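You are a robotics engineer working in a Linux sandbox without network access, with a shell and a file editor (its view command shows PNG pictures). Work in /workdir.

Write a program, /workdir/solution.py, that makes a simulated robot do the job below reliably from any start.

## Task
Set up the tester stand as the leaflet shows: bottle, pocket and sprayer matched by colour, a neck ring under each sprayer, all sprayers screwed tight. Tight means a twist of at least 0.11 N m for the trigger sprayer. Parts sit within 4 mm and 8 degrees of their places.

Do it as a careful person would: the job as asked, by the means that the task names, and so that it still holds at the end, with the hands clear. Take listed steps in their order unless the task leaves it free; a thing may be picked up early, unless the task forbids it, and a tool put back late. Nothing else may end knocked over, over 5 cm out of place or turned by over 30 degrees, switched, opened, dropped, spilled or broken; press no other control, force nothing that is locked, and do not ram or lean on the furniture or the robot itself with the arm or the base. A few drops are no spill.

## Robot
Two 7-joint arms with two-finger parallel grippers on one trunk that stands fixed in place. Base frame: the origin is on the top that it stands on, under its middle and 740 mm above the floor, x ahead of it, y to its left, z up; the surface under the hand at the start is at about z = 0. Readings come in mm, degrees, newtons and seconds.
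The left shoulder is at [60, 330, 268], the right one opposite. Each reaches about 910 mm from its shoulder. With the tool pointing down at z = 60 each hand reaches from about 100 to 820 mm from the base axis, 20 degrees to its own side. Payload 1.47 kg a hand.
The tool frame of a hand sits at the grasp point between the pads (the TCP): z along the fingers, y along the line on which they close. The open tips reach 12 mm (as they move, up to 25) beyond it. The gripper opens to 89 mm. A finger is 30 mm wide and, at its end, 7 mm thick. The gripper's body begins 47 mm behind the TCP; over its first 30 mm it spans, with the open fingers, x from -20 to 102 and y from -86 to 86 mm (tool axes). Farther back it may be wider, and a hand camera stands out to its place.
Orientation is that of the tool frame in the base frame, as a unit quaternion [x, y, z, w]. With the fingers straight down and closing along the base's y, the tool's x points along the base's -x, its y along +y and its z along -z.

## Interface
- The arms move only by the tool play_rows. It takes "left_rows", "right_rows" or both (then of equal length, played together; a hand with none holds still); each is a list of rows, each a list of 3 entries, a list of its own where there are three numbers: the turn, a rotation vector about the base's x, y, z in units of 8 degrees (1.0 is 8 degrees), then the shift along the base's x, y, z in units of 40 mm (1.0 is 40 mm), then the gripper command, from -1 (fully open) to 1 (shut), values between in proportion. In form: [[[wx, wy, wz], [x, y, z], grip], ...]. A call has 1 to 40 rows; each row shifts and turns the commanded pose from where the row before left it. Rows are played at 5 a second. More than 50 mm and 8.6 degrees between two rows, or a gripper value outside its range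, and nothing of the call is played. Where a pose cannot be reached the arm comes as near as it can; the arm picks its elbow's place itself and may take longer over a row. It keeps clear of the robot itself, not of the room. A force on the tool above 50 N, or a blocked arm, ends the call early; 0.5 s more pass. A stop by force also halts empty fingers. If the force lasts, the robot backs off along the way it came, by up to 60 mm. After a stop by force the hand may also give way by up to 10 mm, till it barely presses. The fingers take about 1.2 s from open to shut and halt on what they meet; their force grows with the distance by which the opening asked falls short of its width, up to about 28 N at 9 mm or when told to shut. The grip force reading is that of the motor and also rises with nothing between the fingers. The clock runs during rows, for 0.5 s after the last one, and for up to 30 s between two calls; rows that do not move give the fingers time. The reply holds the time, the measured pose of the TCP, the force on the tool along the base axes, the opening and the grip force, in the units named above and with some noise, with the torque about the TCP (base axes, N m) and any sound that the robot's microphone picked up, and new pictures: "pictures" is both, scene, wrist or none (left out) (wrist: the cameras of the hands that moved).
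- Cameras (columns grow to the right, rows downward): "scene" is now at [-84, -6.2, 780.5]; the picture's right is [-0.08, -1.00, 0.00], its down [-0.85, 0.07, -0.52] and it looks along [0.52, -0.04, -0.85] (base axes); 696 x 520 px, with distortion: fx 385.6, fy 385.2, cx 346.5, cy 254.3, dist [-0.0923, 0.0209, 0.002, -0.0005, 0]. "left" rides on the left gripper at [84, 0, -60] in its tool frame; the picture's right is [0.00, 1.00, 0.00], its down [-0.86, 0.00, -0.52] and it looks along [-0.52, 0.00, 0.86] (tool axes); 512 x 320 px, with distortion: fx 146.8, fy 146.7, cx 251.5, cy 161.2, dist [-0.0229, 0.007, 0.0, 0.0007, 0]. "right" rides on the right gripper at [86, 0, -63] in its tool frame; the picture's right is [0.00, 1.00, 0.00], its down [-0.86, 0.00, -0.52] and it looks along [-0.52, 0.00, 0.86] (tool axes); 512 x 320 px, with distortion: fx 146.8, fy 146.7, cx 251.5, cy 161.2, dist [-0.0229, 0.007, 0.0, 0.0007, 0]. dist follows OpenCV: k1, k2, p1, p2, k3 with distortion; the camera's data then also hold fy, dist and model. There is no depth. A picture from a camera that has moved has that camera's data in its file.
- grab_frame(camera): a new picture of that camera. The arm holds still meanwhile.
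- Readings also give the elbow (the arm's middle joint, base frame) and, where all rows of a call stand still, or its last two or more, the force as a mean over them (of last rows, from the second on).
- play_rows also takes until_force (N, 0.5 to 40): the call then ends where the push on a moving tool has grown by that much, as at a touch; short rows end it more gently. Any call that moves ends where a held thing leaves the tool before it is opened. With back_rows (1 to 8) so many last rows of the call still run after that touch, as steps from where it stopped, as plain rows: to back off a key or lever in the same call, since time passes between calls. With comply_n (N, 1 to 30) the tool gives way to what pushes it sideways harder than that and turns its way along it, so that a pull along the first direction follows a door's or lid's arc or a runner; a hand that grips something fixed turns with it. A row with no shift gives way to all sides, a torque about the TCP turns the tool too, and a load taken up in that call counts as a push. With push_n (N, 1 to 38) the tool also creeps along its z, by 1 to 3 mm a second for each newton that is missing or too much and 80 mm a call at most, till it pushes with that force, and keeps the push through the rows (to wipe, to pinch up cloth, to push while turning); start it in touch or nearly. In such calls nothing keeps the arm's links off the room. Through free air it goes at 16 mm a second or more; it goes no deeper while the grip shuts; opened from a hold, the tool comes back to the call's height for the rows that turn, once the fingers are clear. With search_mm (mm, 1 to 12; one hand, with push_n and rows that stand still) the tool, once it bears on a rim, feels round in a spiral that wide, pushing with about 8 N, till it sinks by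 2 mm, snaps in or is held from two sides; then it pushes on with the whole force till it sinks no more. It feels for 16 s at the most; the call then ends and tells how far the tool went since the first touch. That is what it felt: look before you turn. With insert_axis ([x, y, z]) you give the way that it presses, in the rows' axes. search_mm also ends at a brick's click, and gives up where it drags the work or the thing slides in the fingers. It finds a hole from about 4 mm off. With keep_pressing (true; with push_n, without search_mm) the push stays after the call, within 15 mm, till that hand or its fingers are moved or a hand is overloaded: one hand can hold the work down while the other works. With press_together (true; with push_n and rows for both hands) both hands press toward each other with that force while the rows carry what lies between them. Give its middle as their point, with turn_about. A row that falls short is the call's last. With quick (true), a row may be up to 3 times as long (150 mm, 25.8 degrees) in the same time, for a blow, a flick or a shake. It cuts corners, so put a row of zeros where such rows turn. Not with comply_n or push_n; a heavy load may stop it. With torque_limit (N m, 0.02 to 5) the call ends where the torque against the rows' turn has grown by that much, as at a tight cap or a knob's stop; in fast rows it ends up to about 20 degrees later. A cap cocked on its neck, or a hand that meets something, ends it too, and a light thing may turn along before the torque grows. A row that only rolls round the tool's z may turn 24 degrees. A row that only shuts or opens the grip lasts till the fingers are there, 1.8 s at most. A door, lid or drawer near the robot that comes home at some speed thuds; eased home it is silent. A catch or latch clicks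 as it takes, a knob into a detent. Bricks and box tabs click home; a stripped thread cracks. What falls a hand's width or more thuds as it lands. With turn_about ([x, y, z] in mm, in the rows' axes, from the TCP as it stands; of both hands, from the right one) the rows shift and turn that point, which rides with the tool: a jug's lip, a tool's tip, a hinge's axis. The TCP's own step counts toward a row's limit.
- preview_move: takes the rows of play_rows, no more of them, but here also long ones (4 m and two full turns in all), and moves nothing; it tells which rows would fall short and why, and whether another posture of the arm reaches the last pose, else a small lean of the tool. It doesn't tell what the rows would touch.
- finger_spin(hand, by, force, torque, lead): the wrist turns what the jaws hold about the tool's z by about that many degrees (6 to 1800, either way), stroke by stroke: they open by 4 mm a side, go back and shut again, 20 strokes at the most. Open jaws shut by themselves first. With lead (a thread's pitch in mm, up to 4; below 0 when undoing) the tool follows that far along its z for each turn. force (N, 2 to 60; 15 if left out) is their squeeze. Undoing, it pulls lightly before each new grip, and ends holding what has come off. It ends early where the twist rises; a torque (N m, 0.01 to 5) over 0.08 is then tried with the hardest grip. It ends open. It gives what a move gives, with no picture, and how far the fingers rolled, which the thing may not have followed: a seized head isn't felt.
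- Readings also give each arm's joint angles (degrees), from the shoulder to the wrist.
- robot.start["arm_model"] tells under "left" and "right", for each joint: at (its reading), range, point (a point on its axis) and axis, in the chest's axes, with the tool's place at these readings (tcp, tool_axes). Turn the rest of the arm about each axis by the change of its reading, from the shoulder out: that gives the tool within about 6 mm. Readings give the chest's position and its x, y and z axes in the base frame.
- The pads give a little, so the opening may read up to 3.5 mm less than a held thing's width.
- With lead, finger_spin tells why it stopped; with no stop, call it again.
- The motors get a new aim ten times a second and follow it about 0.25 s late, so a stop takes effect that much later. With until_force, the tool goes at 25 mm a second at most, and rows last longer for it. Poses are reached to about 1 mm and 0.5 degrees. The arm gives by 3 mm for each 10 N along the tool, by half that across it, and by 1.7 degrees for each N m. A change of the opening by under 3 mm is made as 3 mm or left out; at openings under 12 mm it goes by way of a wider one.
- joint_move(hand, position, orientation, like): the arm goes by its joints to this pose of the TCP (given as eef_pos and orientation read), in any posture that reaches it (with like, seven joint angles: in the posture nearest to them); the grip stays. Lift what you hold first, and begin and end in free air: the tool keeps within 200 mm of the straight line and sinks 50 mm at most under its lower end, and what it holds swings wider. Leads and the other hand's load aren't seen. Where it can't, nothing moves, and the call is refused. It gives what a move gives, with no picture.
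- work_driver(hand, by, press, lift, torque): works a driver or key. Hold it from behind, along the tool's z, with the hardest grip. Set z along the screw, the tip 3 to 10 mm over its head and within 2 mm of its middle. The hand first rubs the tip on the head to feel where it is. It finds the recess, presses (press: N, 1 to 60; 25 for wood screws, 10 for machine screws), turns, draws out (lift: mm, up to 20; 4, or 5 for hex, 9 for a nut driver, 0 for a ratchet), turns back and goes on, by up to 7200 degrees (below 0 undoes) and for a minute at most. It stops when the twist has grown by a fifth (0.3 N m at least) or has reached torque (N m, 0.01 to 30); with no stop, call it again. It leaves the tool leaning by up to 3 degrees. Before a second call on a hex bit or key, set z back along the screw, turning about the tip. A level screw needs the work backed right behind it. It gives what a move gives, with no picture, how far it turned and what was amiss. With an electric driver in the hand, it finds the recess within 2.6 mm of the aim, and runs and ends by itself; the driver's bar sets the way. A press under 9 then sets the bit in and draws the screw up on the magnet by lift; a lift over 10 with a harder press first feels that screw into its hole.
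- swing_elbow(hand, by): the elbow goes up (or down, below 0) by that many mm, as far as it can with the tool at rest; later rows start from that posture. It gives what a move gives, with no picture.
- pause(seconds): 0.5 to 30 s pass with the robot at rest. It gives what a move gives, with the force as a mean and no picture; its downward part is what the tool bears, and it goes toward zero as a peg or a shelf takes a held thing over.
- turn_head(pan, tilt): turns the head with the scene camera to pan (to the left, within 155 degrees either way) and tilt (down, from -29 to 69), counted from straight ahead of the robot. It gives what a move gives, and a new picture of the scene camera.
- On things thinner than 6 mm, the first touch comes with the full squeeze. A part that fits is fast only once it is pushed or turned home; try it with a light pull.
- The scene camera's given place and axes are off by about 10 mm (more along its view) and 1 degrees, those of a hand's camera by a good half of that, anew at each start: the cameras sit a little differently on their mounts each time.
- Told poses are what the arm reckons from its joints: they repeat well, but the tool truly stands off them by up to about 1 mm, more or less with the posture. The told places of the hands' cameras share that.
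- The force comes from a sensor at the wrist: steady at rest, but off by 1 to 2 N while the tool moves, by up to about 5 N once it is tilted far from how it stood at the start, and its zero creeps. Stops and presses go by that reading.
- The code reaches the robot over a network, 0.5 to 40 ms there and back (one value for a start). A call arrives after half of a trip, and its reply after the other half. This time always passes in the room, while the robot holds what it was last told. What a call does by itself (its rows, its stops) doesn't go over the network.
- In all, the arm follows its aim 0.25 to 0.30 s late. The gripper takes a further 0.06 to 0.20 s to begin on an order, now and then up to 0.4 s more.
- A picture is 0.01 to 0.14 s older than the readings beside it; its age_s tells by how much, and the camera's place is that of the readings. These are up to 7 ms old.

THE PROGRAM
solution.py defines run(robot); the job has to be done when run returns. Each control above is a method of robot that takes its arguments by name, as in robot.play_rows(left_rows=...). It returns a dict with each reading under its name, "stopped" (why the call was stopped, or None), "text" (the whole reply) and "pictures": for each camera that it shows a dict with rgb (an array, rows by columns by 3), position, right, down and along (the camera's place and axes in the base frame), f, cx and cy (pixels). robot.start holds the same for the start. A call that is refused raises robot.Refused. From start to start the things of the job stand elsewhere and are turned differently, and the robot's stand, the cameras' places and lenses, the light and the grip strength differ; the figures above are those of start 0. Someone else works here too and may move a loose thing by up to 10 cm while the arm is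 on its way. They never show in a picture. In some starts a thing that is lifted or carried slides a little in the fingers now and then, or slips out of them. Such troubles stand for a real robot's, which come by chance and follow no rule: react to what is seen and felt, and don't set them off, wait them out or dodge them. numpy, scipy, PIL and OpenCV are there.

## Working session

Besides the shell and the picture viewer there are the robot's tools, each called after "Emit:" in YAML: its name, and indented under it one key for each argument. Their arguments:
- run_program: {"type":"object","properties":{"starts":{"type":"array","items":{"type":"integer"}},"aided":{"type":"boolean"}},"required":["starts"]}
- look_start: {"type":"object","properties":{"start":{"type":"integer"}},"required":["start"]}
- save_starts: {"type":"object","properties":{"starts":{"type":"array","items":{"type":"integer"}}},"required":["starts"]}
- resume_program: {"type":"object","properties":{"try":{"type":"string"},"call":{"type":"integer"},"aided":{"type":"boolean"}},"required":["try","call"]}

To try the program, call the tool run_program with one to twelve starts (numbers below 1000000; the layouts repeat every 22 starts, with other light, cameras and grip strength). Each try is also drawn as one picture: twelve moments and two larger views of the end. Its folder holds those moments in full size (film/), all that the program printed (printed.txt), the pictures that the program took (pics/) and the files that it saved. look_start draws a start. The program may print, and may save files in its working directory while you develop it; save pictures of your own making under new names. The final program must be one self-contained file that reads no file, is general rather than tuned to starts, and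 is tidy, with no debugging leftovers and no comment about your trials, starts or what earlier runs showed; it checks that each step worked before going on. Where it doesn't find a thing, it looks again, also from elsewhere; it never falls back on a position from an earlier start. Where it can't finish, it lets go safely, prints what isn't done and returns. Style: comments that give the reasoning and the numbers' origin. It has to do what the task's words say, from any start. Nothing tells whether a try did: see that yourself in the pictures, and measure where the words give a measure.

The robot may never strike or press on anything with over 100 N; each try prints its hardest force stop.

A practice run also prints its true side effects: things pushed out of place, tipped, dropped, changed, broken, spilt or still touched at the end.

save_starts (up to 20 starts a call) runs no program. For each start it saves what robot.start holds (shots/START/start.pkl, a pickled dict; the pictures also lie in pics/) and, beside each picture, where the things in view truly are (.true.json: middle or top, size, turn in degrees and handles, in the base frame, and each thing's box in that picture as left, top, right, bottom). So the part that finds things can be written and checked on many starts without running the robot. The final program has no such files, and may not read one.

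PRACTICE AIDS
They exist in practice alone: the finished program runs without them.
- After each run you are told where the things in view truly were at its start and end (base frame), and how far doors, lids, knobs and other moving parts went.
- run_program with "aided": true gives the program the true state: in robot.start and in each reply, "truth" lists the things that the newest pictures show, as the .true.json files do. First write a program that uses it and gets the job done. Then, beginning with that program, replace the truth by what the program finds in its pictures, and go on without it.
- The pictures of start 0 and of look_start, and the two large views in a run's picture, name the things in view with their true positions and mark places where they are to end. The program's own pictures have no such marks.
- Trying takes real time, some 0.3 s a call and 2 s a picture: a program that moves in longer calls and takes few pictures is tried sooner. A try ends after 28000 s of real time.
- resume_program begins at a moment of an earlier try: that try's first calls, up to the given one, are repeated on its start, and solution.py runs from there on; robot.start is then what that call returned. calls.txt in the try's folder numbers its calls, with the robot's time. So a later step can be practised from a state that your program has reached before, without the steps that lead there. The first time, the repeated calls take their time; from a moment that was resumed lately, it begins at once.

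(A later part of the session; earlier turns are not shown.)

View /workdir/dev/tmp_125.png

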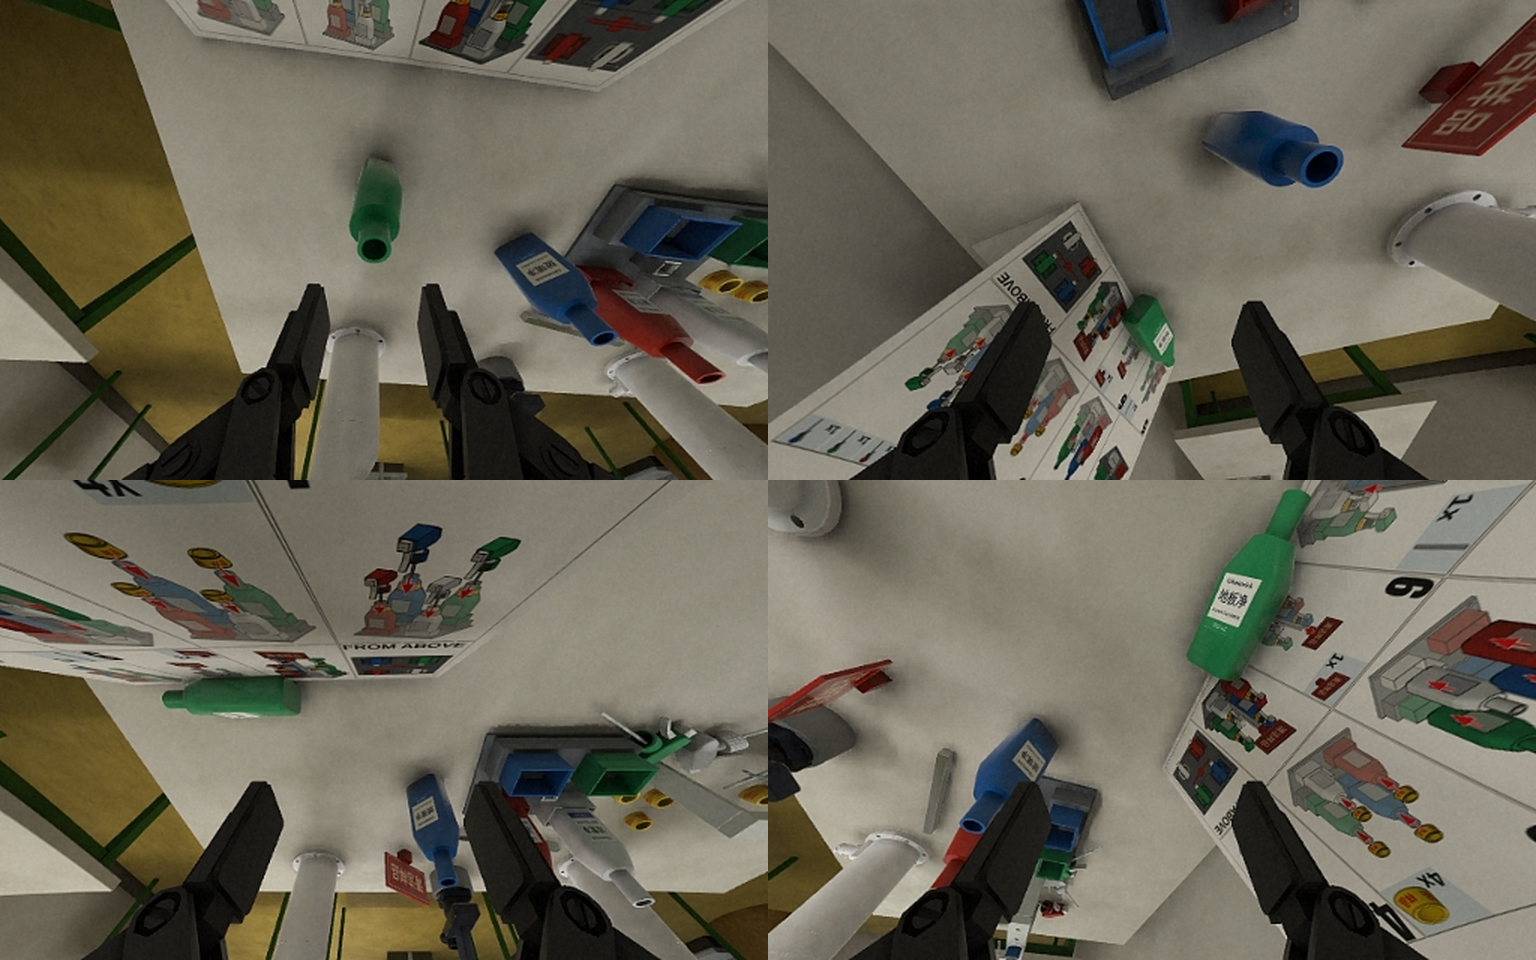

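```bash
cd /workdir/dev; cat s8_hands.py
```

```text
from s7_bench import *  #DEV

# ---------------------------------------------------------------- picking up and handing over

# The tool's pose in the thing's frame, and whether the thing can be put in its place with this grasp.
Grasp = collections.namedtuple('Grasp', 'pose width cost placing')
BACK = shift(z=-80)     # from here the hand camera has the grasp point in the middle of its picture
NEAR = shift(z=-42)     # here the fingertips are just clear of the thing, whatever the grasp
CLEAR = shift(z=-60)    # to here the hand draws back when it has let go
# A grasp by one hand: its opening and posture, and from where (in the tool frame) it looks and goes in.
Pick = collections.namedtuple('Pick', 'hand grasp opening joints back', defaults=[None, BACK])
# How far each kind goes down from where it first meets its place.
ENTRY = {'bottle': POCKET_DEPTH, 'ring': MOUTH - SHOULDER, 'sprayer': TUBE + 3, 'post': SOCKET_DEPTH,
         'sign': SIGN_DEPTH}
HOVER = 12.0    # a held thing is measured this far over its place: more than it is likely to have slid
ODD = 100       # what an odd posture adds to a pick's cost: more than any usual pick costs
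# How a lying thing may be lifted out: straight up, or a little up (45 mm clear the stand's step), aside and up.
WAYS_OUT = [[Z * 140]] + [[Z * lift, moved(turn(Z, azimuth), X * aside), Z * (140 - lift)]
                          for aside in (5, 12, 25, 55, 90, 140) for lift in (10, 45) for azimuth in range(0, 360, 20)]
# Hand-overs are made low and in front of the stand if there is room, so that little can fall far.
MEETING_PLACES = [(x, y, z) for z in (230, 320, 410) for x in (260, 350, 440) for y in (0, -110, 110)]
MEETING_SWINGS = [turn(Z, yaw) @ turn(Y, -pitch) @ turn(X, roll)
                  for pitch in (0, 30, -30, 60) for yaw, roll in ((0, 0), (0, 20), (0, -20), (25, 0), (-25, 0))]


def grasps_at(tips, approach, closing, width, yaws=(0,), tilts=(0,), cost=0.0, placing=False):
    """Grasps with the fingertips at tips, turned about the thing's z, and tilted both ways about the closing line.

    Tilted, the leading corner of a finger (30 mm wide) keeps that depth and moves toward the middle.
    """
    grasps = []
    for yaw, tilt, side in itertools.product(yaws, {*tilts, *np.negative(tilts)}, (1, -1)):
        axes, slope = np.eye(4), math.sin(math.radians(tilt))
        axes[:3, :3] = np.c_[np.cross(closing, approach) * side, closing * side, approach]
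        pose = turn(Z, yaw) @ at(tips, axes) @ shift(12 * slope, 0, -15 * abs(slope)) @ turn(Y, tilt)
        grasps.append(Grasp(pose @ shift(z=-tip_depth(width)), width, cost + abs(tilt) / 15, placing))
    return grasps


@functools.cache
def grasps_of(kind):
    """Tilted grasps reach under the rack, and near an arm's foot, where its elbow cannot fold enough."""
    half_round, both_sides = range(0, 180, 15), (0, 180)
    if kind == 'bottle':        # by the neck; by the body if it has fallen over
        return (grasps_at(Z * (SHOULDER + 3), -Z, Y, 24, half_round, (0, 20, 35), placing=True)
                + grasps_at((12, 0, 70), X, Y, 63.4, both_sides, (0, 30, 45))
                + grasps_at((0, 12, 70), Y, X, 42, both_sides, (0, 30, 45)))
    if kind == 'ring':          # upright, upside down and on its side
        return (grasps_at(Z * 3, -Z, Y, 39.5, half_round, (0, 15, 28), placing=True)
                + grasps_at(Z * 3, -Z, Y, 39.5, half_round, (45, 58))
                + grasps_at(Z * 15, Z, Y, 40.7, half_round, (0, 20, 35, 45, 58))
                + grasps_at((7, 0, 9), X, Y, 40, range(0, 360, 15), (0, 20))
                + grasps_at((-3, 0, 9), X, Z, 18, range(0, 360, 15), cost=1)
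                + grasps_at((-11, 0, 9), X, Z, 18, range(0, 360, 15), cost=3))
    if kind == 'sprayer':
        # By the head from above. With the camera at the nozzle's end, the trigger would hide the tube.
        grasps = [grasp for grasp in grasps_at(Z * 29, -Z, Y, 26, placing=True) if grasp.pose[0, 0] > 0]
        # A lying one is taken by its tube, which leaves the head free for the other hand.
        for z, yaw, beyond in itertools.product((-30, -52, -74, -95), (0, 12, -12, 25, -25, 45, -45), (12, 7)):
            grasps += grasps_at((0, beyond, z), Y, X, 4.2, (yaw, yaw + 180), (0, 20, 40, 60),
                                abs(yaw) / 12 + abs(z + 45) / 50 + 6 / beyond)
        for side, beyond in itertools.product((1, -1), (9, 2)):     # by the head, only to draw it into the open
            grasps += grasps_at((-8.4, beyond * side, 41), Y * side, X, 76, (0,), (0, 20, 40, 60), 6 + 4 / beyond)
            grasps += grasps_at((19, beyond * side, 27), Y * side, Z, 53.5, (0,), (0, 20, 40), 7 + 4 / beyond)
        return grasps
    if kind == 'post':
        grasps = [grasp for end in (1, -1) for grasp in grasps_at(Z * 92 * end, -Z * end, Y, 16, (0, 90), placing=True)]
        for z in (0, 35, -35, 70, -70):     # across, as it lies; near its middle it does not swing
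            grasps += grasps_at((5, 0, z), X, Y, 16, range(0, 360, 90), (0, 25, 45), abs(z) / 40)
        return grasps
    # The sign: by its board, off the middle only to move it, and by its socket if it has fallen over.
    grasps = grasps_at(Z * 57, -Z, X, 4.6, tilts=(0, 20, 30, 40, 55), placing=True)
    for y in (25, -25, 48, -48):
        grasps += grasps_at((0, y, 62), -Z, X, 4.6, tilts=(0, 15, 30, 45), cost=1)
    return grasps + grasps_at((7, 0, 10), X, Y, 24.7, both_sides, (0, 30, 45))


def path(start, shifts, stride):
    """Poses along shifts. The first 10 mm are left out, as what lies against something does so on any way."""
    corners = itertools.accumulate(shifts, lambda pose, step: shift(*step) @ pose, initial=start)
    return [pose for one, two in itertools.pairwise(corners) for pose in leg(one, two, stride)
            if apart(pose, start) > 10.1]


def points_down(tool, within):
    return lean(tool) > 180 - within


def off_the_table(tool, opening):
    return (carried_points(opening, None, 4.0) @ tool[2, :3]).min() + tool[2, 3] > 2.3


def untidiness(thing):
    """The rank of the way in which the thing lies; a way that is not listed ranks last."""
    ups = [unit(up) for up, _ in rests_of(thing)]
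    near = [any((thing.pose @ alike)[2, :3] @ up > 0.95 for alike in ALIKE[thing.kind]) for up in ups]
    return (near + [True]).index(True)


def handiest_rest(thing, grip, opening):
    """The rank and pose of the handiest way in which the thing can be set down with this grip."""
    ups = list(enumerate(up for up, _ in rests_of(thing)))
    if thing.kind == 'ring':        # it is so flat that it falls back on its base from a slant of up to 67 degrees
        ups[1:1] = [(0, moved(turn(Y, slant), Z)) for slant in (25, 45)]
    for rank, up in ups:
        rest = resting(thing.shape, up)
        rest = min((rest @ alike for alike in ALIKE[thing.kind]), key=lambda pose: (pose @ inverse(grip))[2, 2])
        if points_down(rest @ inverse(grip), 66) and off_the_table(rest @ inverse(grip), opening):
            return rank, rest
    return math.inf, None


def strain(joints):
    """Grows as the last joint nears its limit, or as the elbow or the wrist folds up or straightens."""
    return ((joints[6] / 130) ** 2 + max(joints[3] - 152, 0) / 6 + max(55 - joints[3], 0) / 15
            + max(joints[5] - 115, 0) / 20 + max(25 - abs(joints[5]), 0) / 10)


def rights(thing, grasp):
    """Whether a bottle, ring or sign that has fallen over can be set down in a handier way with this grasp."""
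    return (thing.kind in ('bottle', 'ring', 'sign')
            and handiest_rest(thing, inverse(grasp.pose), grasp.width)[0] < untidiness(thing))


class Hands:
    """Gets a thing into a hand that can put it in its place."""

    def __init__(self, bench):
        self.bench, self.robot = bench, bench.robot
        self.grasp = None       # how the thing in hand was gripped
        self.righting = False   # whether it was gripped only to be set down the right way up
        self.tried = []         # tool poses that were tried in this step and have not got it done
        self.misses = collections.Counter()     # how often the fingers did not get hold of each thing
        DEBUG.hands = self  #DEV

    # ------------------------------------------------------------ planning

    def times_tried(self, tool):
        """What has failed is not simply repeated: tool poses near one that was tried count as the same."""
        return sum(apart(tool, pose) < 15 and angle_between(tool, pose) < 12 for pose in self.tried)

    def picks(self, hand, thing):
        """The grasps for which the hand has room and which its arm can reach, best first. Odd postures come last."""
        arm, space, ranked = self.robot.arms[hand], self.bench.space(hand, thing), []
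        for grasp in grasps_of(thing.kind):
            tool = thing.pose @ grasp.pose
            for spare in (22, 12) if points_down(tool, 68) and off_the_table(tool, grasp.width) else ():
                opening = min(grasp.width + spare, WIDE)
                gap = space.gap(moved(tool, carried_points(opening, None, 4.0)), enough=12)
                for index, joints in enumerate([arm.posture(tool), *arm.odd_postures(tool)] if gap > 3.5 else ()):
                    if joints is not None and space.admits([joints], opening, 3):
                        cost = grasp.cost + 15 / min(gap, 12) + 20 / spare + strain(joints)
                        cost += 1.5 * self.times_tried(tool) + ODD * (index > 0)
                        ranked.append((cost, Pick(hand, grasp, opening, joints)))
                if gap >= 12:
                    break
        return [pick for _, pick in sorted(ranked, key=lambda entry: entry[0])]

    def ways_out(self, thing):
        """The ways, best first, on which a lying thing grazes others hardly more than it must."""
        space, points = Space(None, self.bench.known(thing) + [MAST]), thing.shape.cloud(4.0)[0]
        grazing = [space.crowding(points, path(thing.pose, way, 5), 3.5) for way in WAYS_OUT]
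        # Each point that passes within 2 mm counts about 2; each mm aside is made to count 0.3.
        ranked = sorted(zip(grazing, WAYS_OUT), key=lambda entry: entry[0] + 0.3 * np.linalg.norm(sum(entry[1])[:2]))
        return [way for cost, way in ranked if cost < 1.5 * min(grazing) + 20]

    def way_out(self, hand, thing, grasp, joints, ways_out):
        """The shifts by which the gripped thing comes free, or None: a sprayer may lie partly under the rack."""
        if lean(thing.pose) < 30:       # an upright sprayer's tube hangs in the rack
            return [Z * (TUBE + 15 if thing.kind == 'sprayer' else 10)]
        space, tool = self.bench.space(hand, thing), thing.pose @ grasp.pose
        return next((way for way in ways_out(thing)
                     if space.follow(joints, path(tool, way, 15), grasp.width, 3) is not None), None)

    def with_a_way(self, hand, thing, picks):
        """Those of picks with a free way there and out again."""
        start, itself = self.robot.joints(hand), Space(self.robot.arms[hand], [thing])
        space, everything, ways = self.bench.space(hand, thing), self.bench.space(hand), functools.cache(self.ways_out)
        if not everything.route(start, space.arm.tool(space.arm.parked), self.robot.opening(hand)):
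            start = space.arm.parked        # the hand is in a tight spot, and will back off first
        for pick in picks:
            tool = thing.pose @ pick.grasp.pose
            if not (itself.fits(tool, pick.opening, 1.5) and self.way_out(hand, thing, pick.grasp, pick.joints, ways)):
                continue
            for ready in (tool @ BACK, raised(tool @ NEAR, 40)):        # the elbow may not fold enough for the first
                way = everything.route(start, ready, pick.opening, like=pick.joints)
                poses = leg(ready, tool @ NEAR, 8) + leg(tool @ NEAR, tool, 8)
                if way and space.follow(way.joints, poses, pick.opening, 3) is not None:
                    yield pick._replace(back=inverse(tool) @ ready)
                    break

    def placement(self, hand, thing, grip, goals):
        """Of the poses in which the thing may end, the one that this hand and grip reach most easily. Or None."""
        arm, options = self.robot.arms[hand], []
        for goal in goals:
            tool = goal @ inverse(grip)
            above = raised(tool, ENTRY[thing.kind] + HOVER)
            joints = arm.posture(above) if points_down(tool, 70) else None
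            if joints is not None:
                options.append((strain(joints), joints, leg(above, tool) + leg(tool, tool @ CLEAR), goal))
        arm_parts = self.bench.parked_parts(other(hand))
        # The fingers go close by the things that carry the place.
        for _, joints, poses, goal in sorted(options, key=lambda option: option[0]):
            hosts = [host for host in self.bench.known() if np.linalg.norm((host.pose - goal)[:2, 3]) < 15]
            if self.bench.space(hand, thing, *hosts, arm_parts=arm_parts).follow(joints, poses, 50, 6) is not None:
                return goal
        return None

    def meetings(self, giver, thing, grip, opening, goals):
        """Ways for the other hand to take the thing over and place it, as (the giver's pose, the taker's pick)."""
        bench, taker, arms = self.bench, other(giver), self.robot.arms
        alone = Space(arms[taker], [Thing('hand', hand_shape(round(opening)), inverse(grip))])
        picks = [Pick(taker, grasp, grasp.width + 24) for grasp in grasps_of(thing.kind)
                 if grasp.placing and not grasp.cost]
        picks = [pick for pick in picks if alone.fits(pick.grasp.pose, pick.opening, 4, table=False)
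                 and self.placement(taker, thing, inverse(pick.grasp.pose), goals) is not None]
        # The farther apart the two hands, the better.
        picks.sort(key=lambda pick: -round(apart(pick.grasp.pose, inverse(grip)), -1))
        space = bench.space(giver, thing)
        for place, pick in itertools.product(MEETING_PLACES, picks[:4]):
            # The two tools make a V, each leaning toward its own side, with the giver's camera uppermost.
            tools = inverse(grip), pick.grasp.pose
            half = math.acos(np.clip(tools[0][:3, 2] @ tools[1][:3, 2], -1, 1)) / 2
            wanted = [(0, -arms[hand].side * math.sin(half), -math.cos(half)) for hand in (giver, taker)]
            square = turn(Rotation.align_vectors(wanted + [Z], [tools[0][:3, 2], tools[1][:3, 2], tools[0][:3, 0]],
                                                 (1, 1, 0.01))[0].as_rotvec(degrees=True))
            for swing in MEETING_SWINGS:
                pose = shift(*place) @ swing @ square @ shift(*-(tools[0] + tools[1])[:3, 3] / 2)
                give, take = (pose @ tool for tool in tools)
                giving, ready = arms[giver].posture(give), arms[taker].posture(take @ BACK)
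                if (giving is None or ready is None or max(strain(giving), strain(ready)) > 2 or self.times_tried(give)
                        or not space.admits([giving], opening, 20, thing.put(grip))):
                    continue
                room = bench.space(taker, thing, arm_parts=[MAST, *arms[giver].parts(giving, give, opening)])
                if (room.follow(ready, leg(take @ BACK, take), pick.opening, 4) is not None
                        and arms[giver].track(giving, leg(give, give @ BACK))):
                    yield give, pick

    def choose(self, things, goals):
        """The thing and pick that lead to one of goals in the fewest steps."""
        picks = functools.cache(self.picks)

        def options(suits, tries=2):
            for thing in things:
                for hand in self.bench.hands_for(thing.middle()):
                    suited = (pick for pick in picks(hand, thing)
                              if suits(thing, pick.grasp) and self.times_tried(thing.pose @ pick.grasp.pose) < tries)
                    for pick in itertools.islice(self.with_a_way(hand, thing, suited), 8):
                        yield thing, pick, inverse(pick.grasp.pose)

        for thing, pick, grip in options(lambda thing, grasp: grasp.placing):
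            if self.placement(pick.hand, thing, grip, goals) is not None:
                return thing, pick
        for thing, pick, _ in options(rights):
            return thing, pick
        for thing, pick, grip in options(lambda thing, grasp: not grasp.placing):
            if any(self.meetings(pick.hand, thing, grip, pick.grasp.width, goals)):
                return thing, pick
        for thing, pick, _ in options(lambda thing, grasp: True, math.inf):       # to move it to a better spot
            return thing, pick
        raise HemmedIn(f'no hand can get at the {things[0].name}')

    def in_the_way(self, thing):
        """The loose neighbours without any one of which a hand could get at the thing."""
        found = []
        for neighbour in self.bench.known(thing, *self.bench.fixed):
            if cdist(neighbour.points(), thing.points()).min() < 150:
                pose, neighbour.pose = neighbour.pose, None
                if any(any(self.with_a_way(hand, thing, self.picks(hand, thing))) for hand in HANDS):
                    found.append(neighbour)
                neighbour.pose = pose
        return found

    # ------------------------------------------------------------ doing

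    def grip(self, hand, thing, grasp):
        """Goes in, the last of it by touch, and shuts the fingers."""
        robot, tool = self.robot, thing.pose @ grasp.pose
        self.bench.glide(hand, tool @ NEAR, self.bench.space(hand, thing), exact=True)
        if robot.touch(hand, tool, 5) and apart(robot.pose(hand), tool) > 3:
            robot.go(hand, tool @ NEAR)
            raise Trouble(f'the {hand} hand touched something on its way to the {thing.name}')
        opening = robot.asked[hand]
        robot.open_to(hand, max(grasp.width - 12, 0))       # 9 mm short of the width gives the full force
        DEBUG.log('  gripped', thing.name, robot.opening(hand), robot.force(hand), (inverse(robot.pose(hand)) @ tool)[:3, 3])  #DEV
        # The pads give by up to 3.5 mm.
        if not max(grasp.width - 5, 0.5) < robot.opening(hand) < grasp.width + 4:
            robot.open_to(hand, opening)
            robot.go(hand, tool @ NEAR)
            raise Trouble(f'the {hand} hand did not get hold of the {thing.name}')
        # Shutting, the pads draw the thing to the middle between them and turn it square to them.
        missed = inverse(robot.pose(hand)) @ tool
        remaining = twist(np.r_[missed[:3, 3], rotvec(missed)] * (1, 0, 1, 0, 1, 0))
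        self.grasp, self.bench.grips[hand] = grasp, (thing, remaining @ inverse(grasp.pose))

    def take(self, things, goals):
        """Grips one of things and tells with which hand. It looks again on arrival, as things get moved."""
        bench, robot = self.bench, self.robot
        for _ in range(5):
            if all(thing.pose is None for thing in things):
                bench.seek(things[0])
            bench.seek_all()
            located = [thing for thing in things if thing.pose is not None]
            if not located:
                continue
            thing, (hand, grasp, opening, like, back) = self.choose(located, goals)
            DEBUG.tag = 'pick'; DEBUG.log('pick', thing.name, hand, (thing.pose @ grasp.pose)[:3, 3], f'tilt {180 - lean(thing.pose @ grasp.pose):.0f}', opening, grasp.cost, like.round())  #DEV
            planned = thing.pose
            self.tried.append(planned @ grasp.pose)
            robot.open_to(hand, opening)
            bench.travel(hand, planned @ grasp.pose @ back, like)
            views = [robot.view(hand)]
            if not bench.refresh(views, thing):
                if thing.pose is not None:      # else it may just show badly from here, so this counts as a try
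                    self.tried.pop()
                bench.find(views, around(planned[:3, 3], 300))
            elif (offset(thing, planned, thing.pose) < 10
                  and bench.space(hand, thing).fits(thing.pose @ grasp.pose, opening, 2)):
                self.righting = rights(thing, grasp)
                try:
                    self.grip(hand, thing, grasp)
                    return hand
                except Trouble:
                    self.misses[thing] += 1
                    if self.misses[thing] % 2 == 0:     # it is not where it seems to be, and is sought anew
                        bench.forget(thing)
                    raise
        raise Trouble(f'the {things[0].name} was never where it had been seen')

    def pick_up(self, things, goals):
        """Lifts one of things by touch, and puts it back if it catches on something. Tells with which hand."""
        hand = self.take(things, goals)
        robot, thing, way = self.robot, self.bench.grips[hand][0], []
        for step in self.way_out(hand, thing, self.grasp, robot.joints(hand), self.ways_out) or WAYS_OUT[0]:
            DEBUG.log('  way out', step) if not step[2] else 0  #DEV
            way.append(robot.pose(hand))
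            if robot.touch(hand, shift(*step) @ way[-1], 8):
                if robot.holds(hand):
                    for pose in reversed(way):
                        robot.touch(hand, pose, 5)
                    self.let_go(hand)
                raise Trouble(f'the {thing.name} did not come free')
        return hand

    def let_go(self, hand):
        """Opens by 10 mm a side and draws back along the fingers."""
        bench, robot, space = self.bench, self.robot, self.bench.space(hand)
        del bench.grips[hand]
        robot.open_to(hand, min(robot.opening(hand) + 20, WIDE))
        with contextlib.suppress(Balked):       # the other arm may be in the way of the last of it
            bench.glide(hand, robot.pose(hand) @ CLEAR, space)

    def hand_over(self, giver, goals):
        """The other hand measures the held thing and takes it over. Tells whether there was a way."""
        bench, robot, taker = self.bench, self.robot, other(giver)
        thing, grip = bench.grips[giver]
        bench.park(taker)
        space = bench.space(giver)
        for give, pick in self.meetings(giver, thing, grip, robot.opening(giver), goals):
            if bench.route(giver, give, space):
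                break
        else:
            return False
        DEBUG.tag = 'over'; DEBUG.log('hand over', thing.name, give[:3, 3])  #DEV
        self.tried.append(give)
        robot.open_to(taker, pick.opening)
        bench.travel(giver, give)
        for _ in range(3):
            ready = robot.pose(giver) @ bench.grips[giver][1] @ pick.grasp.pose @ BACK
            bench.travel(taker, ready)
            bench.measure(giver, [robot.view(taker)], ACROSS_HAND)
            if apart(thing.pose @ pick.grasp.pose @ BACK, ready) < 10:
                break
        self.grip(taker, thing, pick.grasp)
        self.let_go(giver)
        bench.park(giver)
        return True

    def set_down(self, hand):
        """Puts the held thing on a free spot that both hands reach with ease, or an upright sprayer in the rack."""
        bench, robot = self.bench, self.robot
        thing, grip = bench.grips[hand]
        space, rest = bench.space(hand), handiest_rest(thing, grip, robot.opening(hand))[1]
        if rest is None:
            hover = TUBE + HOVER
            poses = sorted((hole for hole in bench.rack_holes() if space.gap(moved(hole, [Z * 30])) > 25),
                           key=lambda hole: -apart(hole, thing.pose))
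        else:
            hover, spots = 25, sorted(itertools.product(range(140, 580, 40), range(-520, 560, 40)),
                                      key=lambda spot: math.dist(spot, (260, 0)))
            poses = (shift(*spot) @ turn(Z, yaw) @ rest for spot in spots for yaw in range(0, 360, 45))
            poses = (pose for pose in poses if space.gap(thing.put(pose).points(), enough=50) > 45)
        for tool in (pose @ inverse(grip) for pose in poses):
            joints = None if self.times_tried(tool) else space.arm.posture(tool)
            if (joints is not None and strain(joints) < 2
                    and space.follow(joints, leg(tool, tool @ CLEAR, 10), robot.opening(hand) + 20, 3) is not None
                    and bench.route(hand, raised(tool, hover), space)):
                DEBUG.log('set down', thing.name, (tool @ grip)[:3, 3], f'lean {lean(tool @ grip):.0f}')  #DEV
                self.tried.append(tool)
                bench.travel(hand, raised(tool, hover))
                robot.touch(hand, raised(tool, -1), 3)
                if apart(robot.pose(hand), tool) > 15:
                    raise Trouble(f'the {thing.name} met something on its way down')
                self.let_go(hand)
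                if thing.kind == 'ring':        # it rocks or rolls to rest, so it is looked for anew
                    bench.forget(thing)
                return
        raise Trouble(f'there is no free spot for the {thing.name}')

    def fetch(self, things, goals):
        """Gives the hand that holds one of things, and the pose among goals in which it can put it."""
        bench = self.bench
        for _ in range(7):
            try:
                hand = next(iter(bench.grips), None) or self.pick_up(things, goals)
            except HemmedIn:
                neighbours = [each for thing in things if thing.pose is not None for each in self.in_the_way(thing)]
                if not neighbours:
                    raise
                hand = self.pick_up(neighbours, [])
            wanted = bench.grips[hand][0] in things
            goal = self.placement(hand, *bench.grips[hand], goals) if wanted and self.grasp.placing else None
            if goal is not None:
                return hand, goal
            if not wanted or self.grasp.placing or self.righting or not self.hand_over(hand, goals):
                self.set_down(hand)
        raise Trouble(f'no hand gets the {things[0].name} to its place')

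    def recover(self):
        """After trouble: notes what has left the fingers, frees what is not carried and gets the hands some room."""
        bench, robot = self.bench, self.robot
        robot.call('pause', seconds=2)      # for what fell to come to rest
        bench.known()
        for hand in HANDS:
            if hand in bench.grips:
                robot.open_to(hand, robot.asked[hand])      # a stop halts the fingers; empty ones now shut
            if hand in bench.grips and not robot.holds(hand):
                DEBUG.log('  dropped', robot.pose(hand)[:3, 3], [(t['centre'], t['tilt']) for t in DEBUG.truth if bench.grips[hand][0].kind in t['name']])  #DEV
                bench.forget(bench.grips.pop(hand)[0])
            elif hand not in bench.grips and robot.holds(hand):
                robot.open_to(hand, min(robot.opening(hand) + 16, WIDE))
        if len(bench.grips) == 2:       # the giver's grasp is the older one
            self.let_go(next(iter(bench.grips)))
        for hand in HANDS:
            space = bench.space(hand, arm_parts=[MAST])
            if not space.fits(robot.pose(hand), robot.opening(hand), 10, bench.load(hand)):
                bench.back_off(hand)
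```

```bash
cd /workdir/dev; cat s9_job.py
```

```text
from s8_hands import *  #DEV

# ---------------------------------------------------------------- the job

THREADED = MOUTH - 4    # the height of a sprayer's collar on its bottle where the thread takes
# From there the thread has three turns to its stop. The seal is met 30 degrees before, and the twist then
# grows by about 0.006 N m a degree; 4 degrees short of the stop it is well over what is asked for.
SEAL, TIGHT_AT, PITCH = 1050.0, 1076.0, 3.0
TIGHT = 0.155           # the 0.11 N m asked for, the thread's own friction (0.03) and the sensor's noise
AT_STOP = 0.18          # the twist with the seal fully pressed
CLEAR_OF_HEAD = 42.0    # an opening that passes a sprayer's head and does not reach its neighbours
SEATED = (1.5, 1.5, 0.3, 0.5, 0.5, 2)       # how far a thing that is in place may be from where it is thought
ATTEMPTS = 8            # failures of one step after which the job is given up

# One of things is to go onto host, at the pose seat in the host's frame.
Step = collections.namedtuple('Step', 'words things host seat')


class Job:
    """Puts the things in their places and screws the sprayers on."""

    def __init__(self, controls):
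        controls = DEBUG.wrap(controls)  #DEV
        self.robot = Robot(controls)
        self.bench = Bench(self.robot)
        self.hands = Hands(self.bench)
        self.screwed = {}       # how far each sprayer on a bottle has been turned, till it is tight
        self.failures = collections.Counter()       # of each step
        self.undone = collections.Counter()         # how often each sprayer was unscrewed again
        DEBUG.job = self; DEBUG.restore(self)  #DEV

    # ------------------------------------------------------------ putting a thing in its place

    def line_up(self, hand, host, seat):
        """Brings the held thing over its seat on host; gives the tool's pose for the seat itself.

        Both are measured in the same pictures, so that most of the cameras' errors drop out.
        """
        bench = self.bench
        thing, seen = bench.grips[hand][0], host.put(host.pose)
        height = ENTRY[thing.kind] + HOVER
        for attempt in range(3):
            bench.travel(hand, raised(seen.pose @ seat, height) @ inverse(bench.grips[hand][1]))
            # The end of a long thing is far off after a small swing, and what has slid has swung too.
            views, seen.pose = bench.inspect(hand, attempt > 0 or thing.kind not in ('bottle', 'ring')), host.pose
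            fit(views, [seen], bench.known(host), SEATED)
            quality, length = match(views, seen, bench.known(host))
            if quality < GONE / 2 and length > 50:      # the sign hides most of the post
                if host is not bench.stand:
                    bench.forget(host)
                raise Trouble(f'the {host.name} is not to be seen under the {thing.name}')
            miss = offset(thing, thing.pose, raised(seen.pose @ seat, height))
            DEBUG.log('  line up', host.name, seen.middle() - host.middle(), quality, 'miss', miss, DEBUG.off(self.robot, seen))  #DEV
            if miss < 4:
                break
        return seen.pose @ seat @ inverse(bench.grips[hand][1])

    def lower(self, hand, tool, force=5):
        """Goes down till it touches, at most 4 mm past tool; tells how far short of tool it ended."""
        robot = self.robot
        robot.touch(hand, raised(tool, -4), force)
        DEBUG.log('  lowered', (robot.pose(hand) - tool)[:3, 3], robot.force(hand))  #DEV
        if not robot.holds(hand):
            raise Trouble(f'the {hand} hand has lost its load')
        return (robot.pose(hand) - tool)[2, 3]

    def has_caught(self, hand, sprayer):
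        """Whether the held sprayer has taken the thread: then a lift takes the bottle along."""
        bench, robot, lift = self.bench, self.robot, 24     # less than a pocket's depth
        bottle, landed, qualities = bench.bottles[sprayer.colour], robot.pose(hand), []
        robot.touch(hand, raised(landed, lift), 8)
        view = robot.view(hand)
        others = [thing for thing in bench.known(bottle) if thing.kind != 'ring']
        for height in (0, lift):
            seen = bottle.put(raised(bottle.pose, height))
            fit([view], [seen], others, SEATED)
            qualities.append(match([view], seen, others)[0])
        DEBUG.log('  caught?', np.array(qualities))  #DEV
        self.lower(hand, landed)
        return qualities[1] > qualities[0]

    def feel_in(self, hand, tool, rim, enough):
        """Lowers the held thing over a rim, that high over its seat, till it is less than enough short of tool.

        Where it lands on the rim, the torque at the wrist tells on which side. A ring, collar or socket is
        then moved toward that side, a bottle or post away from it. It is lifted for that, as it would
        drag a loose bottle or post along. It tells how far short it ended.
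        """
        robot, (thing, grip) = self.robot, self.bench.grips[hand]
        step = {'bottle': -1.6, 'post': -1.0}.get(thing.kind, 1.0)
        # The arm's give makes some 10 N of 5.5 mm. So much under its edge would swing a bottle in the fingers.
        press = 3.5 if thing.kind == 'bottle' else 5.5
        drift = np.zeros(3)
        for attempt in itertools.count():
            robot.go(hand, raised(tool, rim + 4), exact=True)
            free = robot.wrench(hand)
            rim = self.lower(hand, tool)
            # A sprayer that has slid in the fingers takes the thread sooner than reckoned.
            if rim < enough or (attempt and thing.kind == 'sprayer' and self.has_caught(hand, thing)):
                return rim
            if attempt == (3 if thing.kind == 'post' else 10):      # pressing swings the post in the fingers
                robot.go(hand, raised(tool, ENTRY[thing.kind] + HOVER))
                raise Trouble(f'the {thing.name} does not go in')
            landed = robot.pose(hand)
            robot.play(hand, leg(landed, raised(landed, -press)), rest=0)
            force, torque = robot.wrench(hand) - free
            pressed = robot.pose(hand)
            axis = (pressed @ grip - pressed)[:3, 3]
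            if thing.kind != 'sprayer':
                axis[2] = moved(pressed @ grip, thing.shape.corners)[:, 2].min() - pressed[2, 3]
            side = ((axis[2] * force + 1000 * np.cross(Z, torque)) / max(force[2], 1) - axis) * (1, 1, 0)
            # A pocket's bevels twist a bottle that is askew toward the way in which it fits.
            couple = torque[2] - np.cross(axis + side, force)[2] / 1000
            yaw = 2.5 * np.sign(couple) if thing.kind in ('bottle', 'post') and abs(couple) > 0.05 else 0
            DEBUG.log('  pressed', (pressed - tool)[:3, 3], force, torque, 'side', side, couple, yaw)  #DEV
            if force[2] > 2:
                # A third of the last step is kept: that speeds a long way and shortens a step back.
                middle, drift = shift(*(landed @ grip)[:3, 3]), (unit(side) * step + drift / 3) * (yaw == 0)
                tool = shift(*drift) @ middle @ turn(Z, yaw) @ inverse(middle) @ tool
                robot.go(hand, raised(landed, 2))
            else:       # it has slipped over the rim, and goes on from there
                rim -= press + 4

    def put(self, things, host, seat):
        """Puts one of things on its seat, which is given in the host's frame."""
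        bench, robot, kind = self.bench, self.robot, things[0].kind
        goals = [host.pose @ seat @ alike for alike in ALIKE[kind]]
        for thing in things:        # what slipped out over its place may have fallen right into it
            if kind != 'sprayer' and not bench.grips and thing not in bench.given_up:
                bench.seek(thing)
                if any(apart(thing.pose, goal) < 3.5 and angle_between(thing.pose, goal) < 10 for goal in goals):
                    return bench.fixed.add(thing)
        hand, goal = self.hands.fetch(things, goals)
        thing = bench.grips[hand][0]
        bench.bound_for[thing] = goal
        DEBUG.tag = 'place'  #DEV
        tool = self.line_up(hand, host, inverse(host.pose) @ goal)
        if kind == 'sprayer':       # first the tube goes into the mouth, then the collar over the neck
            robot.go(hand, raised(tool, ENTRY[kind] + 6), exact=True)
            if self.lower(hand, raised(tool, 20), 3) > 0:
                robot.go(hand, raised(tool, ENTRY[kind] + HOVER))
                raise Trouble("the tube missed the bottle's mouth")
            self.feel_in(hand, tool, MOUTH - THREADED + 1, 2.2)
            held = robot.pose(hand) @ bench.grips[hand][1]
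            bench.grips[hand] = thing, inverse(robot.pose(hand)) @ raised(held, (goal - held)[2, 3])
            self.screwed[thing] = 0.0
        else:
            # A thing that has slid in the fingers is seated that much sooner; one that only seemed to, later.
            met = self.feel_in(hand, tool, ENTRY[kind] + 2, 10) > -3.5
            if not met and kind != 'sign':
                self.lower(hand, raised(tool, -HOVER))
            if kind == 'post':      # beside its socket it goes as deep, and would fall over
                bench.inspect(hand, True)
            if (kind == 'post' and offset(thing, thing.pose, goal) > 12) or (kind == 'sign' and not met):
                robot.touch(hand, raised(robot.pose(hand), ENTRY[kind] + HOVER), 8)
                raise Trouble(f'the {thing.name} went down beside its place')
            self.hands.let_go(hand)
            self.check(hand, thing, goal)

    def check(self, hand, thing, goal):
        """Looks whether the thing is at goal, and if so counts it as placed."""
        bench = self.bench
        DEBUG.tag = 'check'  #DEV
        view, thing.pose = self.robot.view(hand), goal
        fit([view], [thing], bench.known(thing), SEATED)
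        quality = match([view], thing, bench.known(thing))[0]
        DEBUG.log('placed', thing.name, thing.middle() - thing.put(goal).middle(), rotvec(thing.pose @ inverse(goal)), quality, DEBUG.off(self.robot, thing), 't', self.robot.reading['time'])  #DEV
        if quality < GONE:
            bench.forget(thing)
            raise Trouble(f'the {thing.name} is not in its place')
        bench.fixed.add(thing)

    # ------------------------------------------------------------ screwing

    def swivel(self, hand, sprayer, angle, **options):
        """Turns the gripped sprayer clockwise about its own axis; tells why it was stopped, if it was."""
        robot, axis = self.robot, shift(*sprayer.pose[:3, 3])
        start, count = robot.pose(hand), math.ceil(abs(angle) / 8)
        poses = [axis @ turn(Z, -angle * (k + 1) / count) @ inverse(axis) @ start for k in range(count)]
        stopped = robot.play(hand, poses, **options)
        turned = angle / 2 + wrap(heading(start) - heading(robot.pose(hand)) - angle / 2)
        rise = PITCH * (max(self.screwed[sprayer], 0) - max(self.screwed[sprayer] + turned, 0)) / 360
        sprayer.pose = axis @ shift(z=rise) @ turn(Z, -turned) @ inverse(axis) @ sprayer.pose
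        self.screwed[sprayer] += turned
        return stopped

    def regrip(self, hand, sprayer, sense):
        """Lets go of the head and takes it again half a turn back; it is oblong, so less will not do."""
        robot, shut = self.robot, self.robot.asked[hand]
        tool = sprayer.pose @ grasps_of('sprayer')[0].pose
        tool = max((tool @ half for half in HALF_TURNS), key=lambda pose: -pose[:3, 0] @ robot.pose(hand)[:3, 0])
        robot.open_to(hand, CLEAR_OF_HEAD)
        clear = raised(robot.pose(hand), 34)
        roll = [clear @ turn(Z, -20 * k * sense) for k in range(1, 10)]     # a row that only rolls may turn 24 degrees
        robot.play(hand, leg(robot.pose(hand), clear) + roll, rest=0)
        robot.go(hand, raised(tool, 34))
        robot.go(hand, tool, exact=True)
        robot.open_to(hand, shut)
        if not robot.holds(hand):
            raise Trouble(f'the {hand} hand did not get hold of the {sprayer.name} again')

    def wind(self, hand, sprayer, up_to, **options):
        """Turns the sprayer till its count is up_to or it is stopped, in strokes as long as the wrist allows."""
        robot, sense = self.robot, np.sign(up_to - self.screwed[sprayer])
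        for _ in range(12):
            tool, left = robot.pose(hand), abs(up_to - self.screwed[sprayer])
            room = max(angle for angle in range(0, 260, 20) if robot.arms[hand].track(
                robot.joints(hand), [tool @ turn(Z, part * sense) for part in range(20, angle + 1, 20)]))
            last = left + 50 <= room        # the last stroke leaves room for tightening
            stroke = left if last else min(room, left - 20)
            stopped = stroke > 0 and self.swivel(hand, sprayer, stroke * sense, **options)
            DEBUG.log('  stroke', self.screwed[sprayer], (robot.pose(hand) - sprayer.pose)[:3, 3], robot.force(hand), robot.torque(hand)[2], robot.joints(hand)[6], robot.opening(hand), (stopped or '')[:60])  #DEV
            if last or stopped:
                return
            self.regrip(hand, sprayer, sense)
        raise Trouble(f'the {hand} wrist has no room to turn the {sprayer.name}')

    def tighten(self, hand, sprayer, zero):
        """A stop by torque backs off again, so the end is felt for in small steps; tells whether it came.

        Once it is tight, it is still turned on to bring the nozzle to the front, but not against the stop.
        """
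        robot, end = self.robot, self.screwed[sprayer] + 45
        while self.screwed[sprayer] < end:
            felt = robot.torque(hand)[2] - zero
            if felt > TIGHT - 0.04:
                felt = robot.wrench(hand)[1, 2] - zero
            DEBUG.log('  tighten', self.screwed[sprayer], felt, heading(sprayer.pose))  #DEV
            if felt > (TIGHT if self.screwed[sprayer] > TIGHT_AT - 3 else AT_STOP):
                return True
            if self.swivel(hand, sprayer, 7 if felt < 0.06 else 2.5):
                raise Trouble(f'the {sprayer.name} is stuck')
        return False

    def screw(self, sprayer):
        """Screws the sprayer tight. If that comes at the wrong count, it is cocked or askew, and is undone again."""
        bench, robot = self.bench, self.robot
        hand = next(iter(bench.grips), None) or self.hands.take([sprayer], [self.bench.bound_for[sprayer]])
        bench.known()
        del bench.grips[hand]       # from here on the bottle carries it
        zero = robot.wrench(hand)[1, 2]
        DEBUG.log('  engaged', sprayer.pose[:3, 3], heading(sprayer.pose), zero)  #DEV
        if self.screwed[sprayer] < SEAL:
            self.wind(hand, sprayer, SEAL, push_n=4, torque_limit=0.15)
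        tight = self.tighten(hand, sprayer, zero)
        if not tight:       # the thread may have taken late
            self.wind(hand, sprayer, self.screwed[sprayer] + 400, push_n=4, torque_limit=0.1)
            tight = self.tighten(hand, sprayer, zero)
        # Of the 8 degrees allowed, one is kept for the measuring. A nozzle that is askew a third time is left so.
        tolerance = 7 if self.undone[sprayer] < 2 else 180
        if not tight or abs(self.screwed[sprayer] - TIGHT_AT) > tolerance:
            self.undone[sprayer] += 1
            self.screwed[sprayer] = min(self.screwed[sprayer], TIGHT_AT)
            self.wind(hand, sprayer, -60, push_n=1)
            del self.screwed[sprayer]
            raise Trouble(f'the {sprayer.name} did not get tight with its nozzle to the front')
        robot.open_to(hand, CLEAR_OF_HEAD)
        robot.go(hand, raised(robot.pose(hand), 60))
        self.check(hand, sprayer, sprayer.pose)
        del self.screwed[sprayer]

    # ------------------------------------------------------------ the whole

    def steps(self):
        """What the leaflet still asks for, stage by stage."""
        bench, stages = self.bench, [[], [], [], [], []]
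        loose = [ring for ring in bench.rings if ring not in bench.fixed]
        for colour, bottle in bench.bottles.items():
            sprayer, place = bench.sprayers[colour], bench.stand.pose @ shift(*SEATS[colour])
            if bottle not in bench.fixed:
                stages[0].append(Step(f'the {bottle.name} in its pocket', [bottle], bench.stand, shift(*SEATS[colour])))
            if all(ring in loose or apart(ring.pose, raised(place, SHOULDER)) > 20 for ring in bench.rings):
                rings = sorted(loose, key=lambda ring: 0 if ring.pose is None else apart(ring.pose, place))
                stages[1].insert(0, Step(f'a ring on the {bottle.name}', rings, bottle, shift(z=SHOULDER)))
            if sprayer not in bench.fixed:
                # The thread takes wherever it is begun, so the nozzle is set to end up at the front.
                place = bottle.pose if bottle in bench.fixed else place
                seat = inverse(place) @ at(moved(place, Z * THREADED), bench.stand.pose) @ turn(Z, TIGHT_AT)
                stages[2].append(Step(f'the {sprayer.name} tight on its bottle', [sprayer], bottle, seat))
        if bench.post not in bench.fixed:
            seat = shift(z=SOCKET_FLOOR + POST_LENGTH / 2)
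            stages[3].append(Step('the post in its socket', [bench.post], bench.stand, seat))
        else:       # of the poses in which it looks the same, the one that is square with the stand
            bench.post.pose = min((bench.post.pose @ alike for alike in ALIKE['post']),
                                  key=lambda pose: angle_between(pose, bench.stand.pose))
        if bench.sign not in bench.fixed:
            seat = shift(z=POST_LENGTH / 2 - SIGN_DEPTH)
            stages[4].append(Step('the sign on the post', [bench.sign], bench.post, seat))
        return [stage for stage in stages if stage]

    def work(self):
        """Does step after step. After trouble the state is taken anew from what is felt and seen."""
        bench, hands = self.bench, self.hands
        bench.survey()
        if DEBUG.survey_only:  #DEV
            DEBUG.truth = self.robot.controls.start['truth'] + DEBUG.seen  #DEV
            for t in bench.things: DEBUG.log('result', t.name, *(['MISSING'] if t.pose is None else [t.middle(), DEBUG.off(self.robot, t)]))  #DEV
            raise DEBUG.Enough()  #DEV
        while stages := self.steps():
            # What is in hand is finished first. Else a step that fails waits for the others of its stage,
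            # whose things may be in its way.
            begun = [held for held, _ in bench.grips.values()] + list(self.screwed)
            step = min(stages[0], key=lambda step: (not set(begun) & set(step.things), self.failures[step.words] // 3))
            try:
                if not self.screwed:
                    self.put(step.things, step.host, step.seat)
                if self.screwed:
                    self.screw(step.things[0])
                hands.tried.clear()
                bench.bound_for.clear()
            except Trouble as trouble:
                DEBUG.log('TROUBLE', step.words, '-', trouble, 't', self.robot.reading['time'])  #DEV
                DEBUG.tag = 'trouble'; self.robot.view('scene')  #DEV
                self.failures[step.words] += 1
                if self.failures[step.words] == ATTEMPTS:
                    raise
                with contextlib.suppress(Trouble):
                    hands.recover()
                    # What keeps failing in this grip is put down, to be looked at and gripped anew.
                    if bench.grips and self.failures[step.words] % 2 == 0:
                        hands.set_down(next(iter(bench.grips)))

    def finish(self):
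        """Puts down what is still held and takes the hands clear."""
        with contextlib.suppress(Trouble):
            self.hands.recover()
        for hand in [*self.bench.grips] * 3:
            with contextlib.suppress(Trouble):
                if hand in self.bench.grips:
                    self.hands.set_down(hand)
        for hand in HANDS:
            with contextlib.suppress(Trouble):
                if hand in self.bench.grips:        # no spot was found: straight down till it rests
                    self.robot.touch(hand, at(self.robot.pose(hand)[:3, 3] * (1, 1, 0), self.robot.pose(hand)), 3)
                    self.hands.let_go(hand)
                self.bench.park(hand)


def run(robot):
    job = Job(robot)
    try:
        job.work()
    except DEBUG.Enough: pass  #DEV
    except Trouble as trouble:
        left = [step.words for stage in job.steps() for step in stage] if job.bench.stand.pose is not None else ['all']
        print(f'Stopped: {trouble}. Not done: {"; ".join(left)}.')
    finally:
        job.finish()
```

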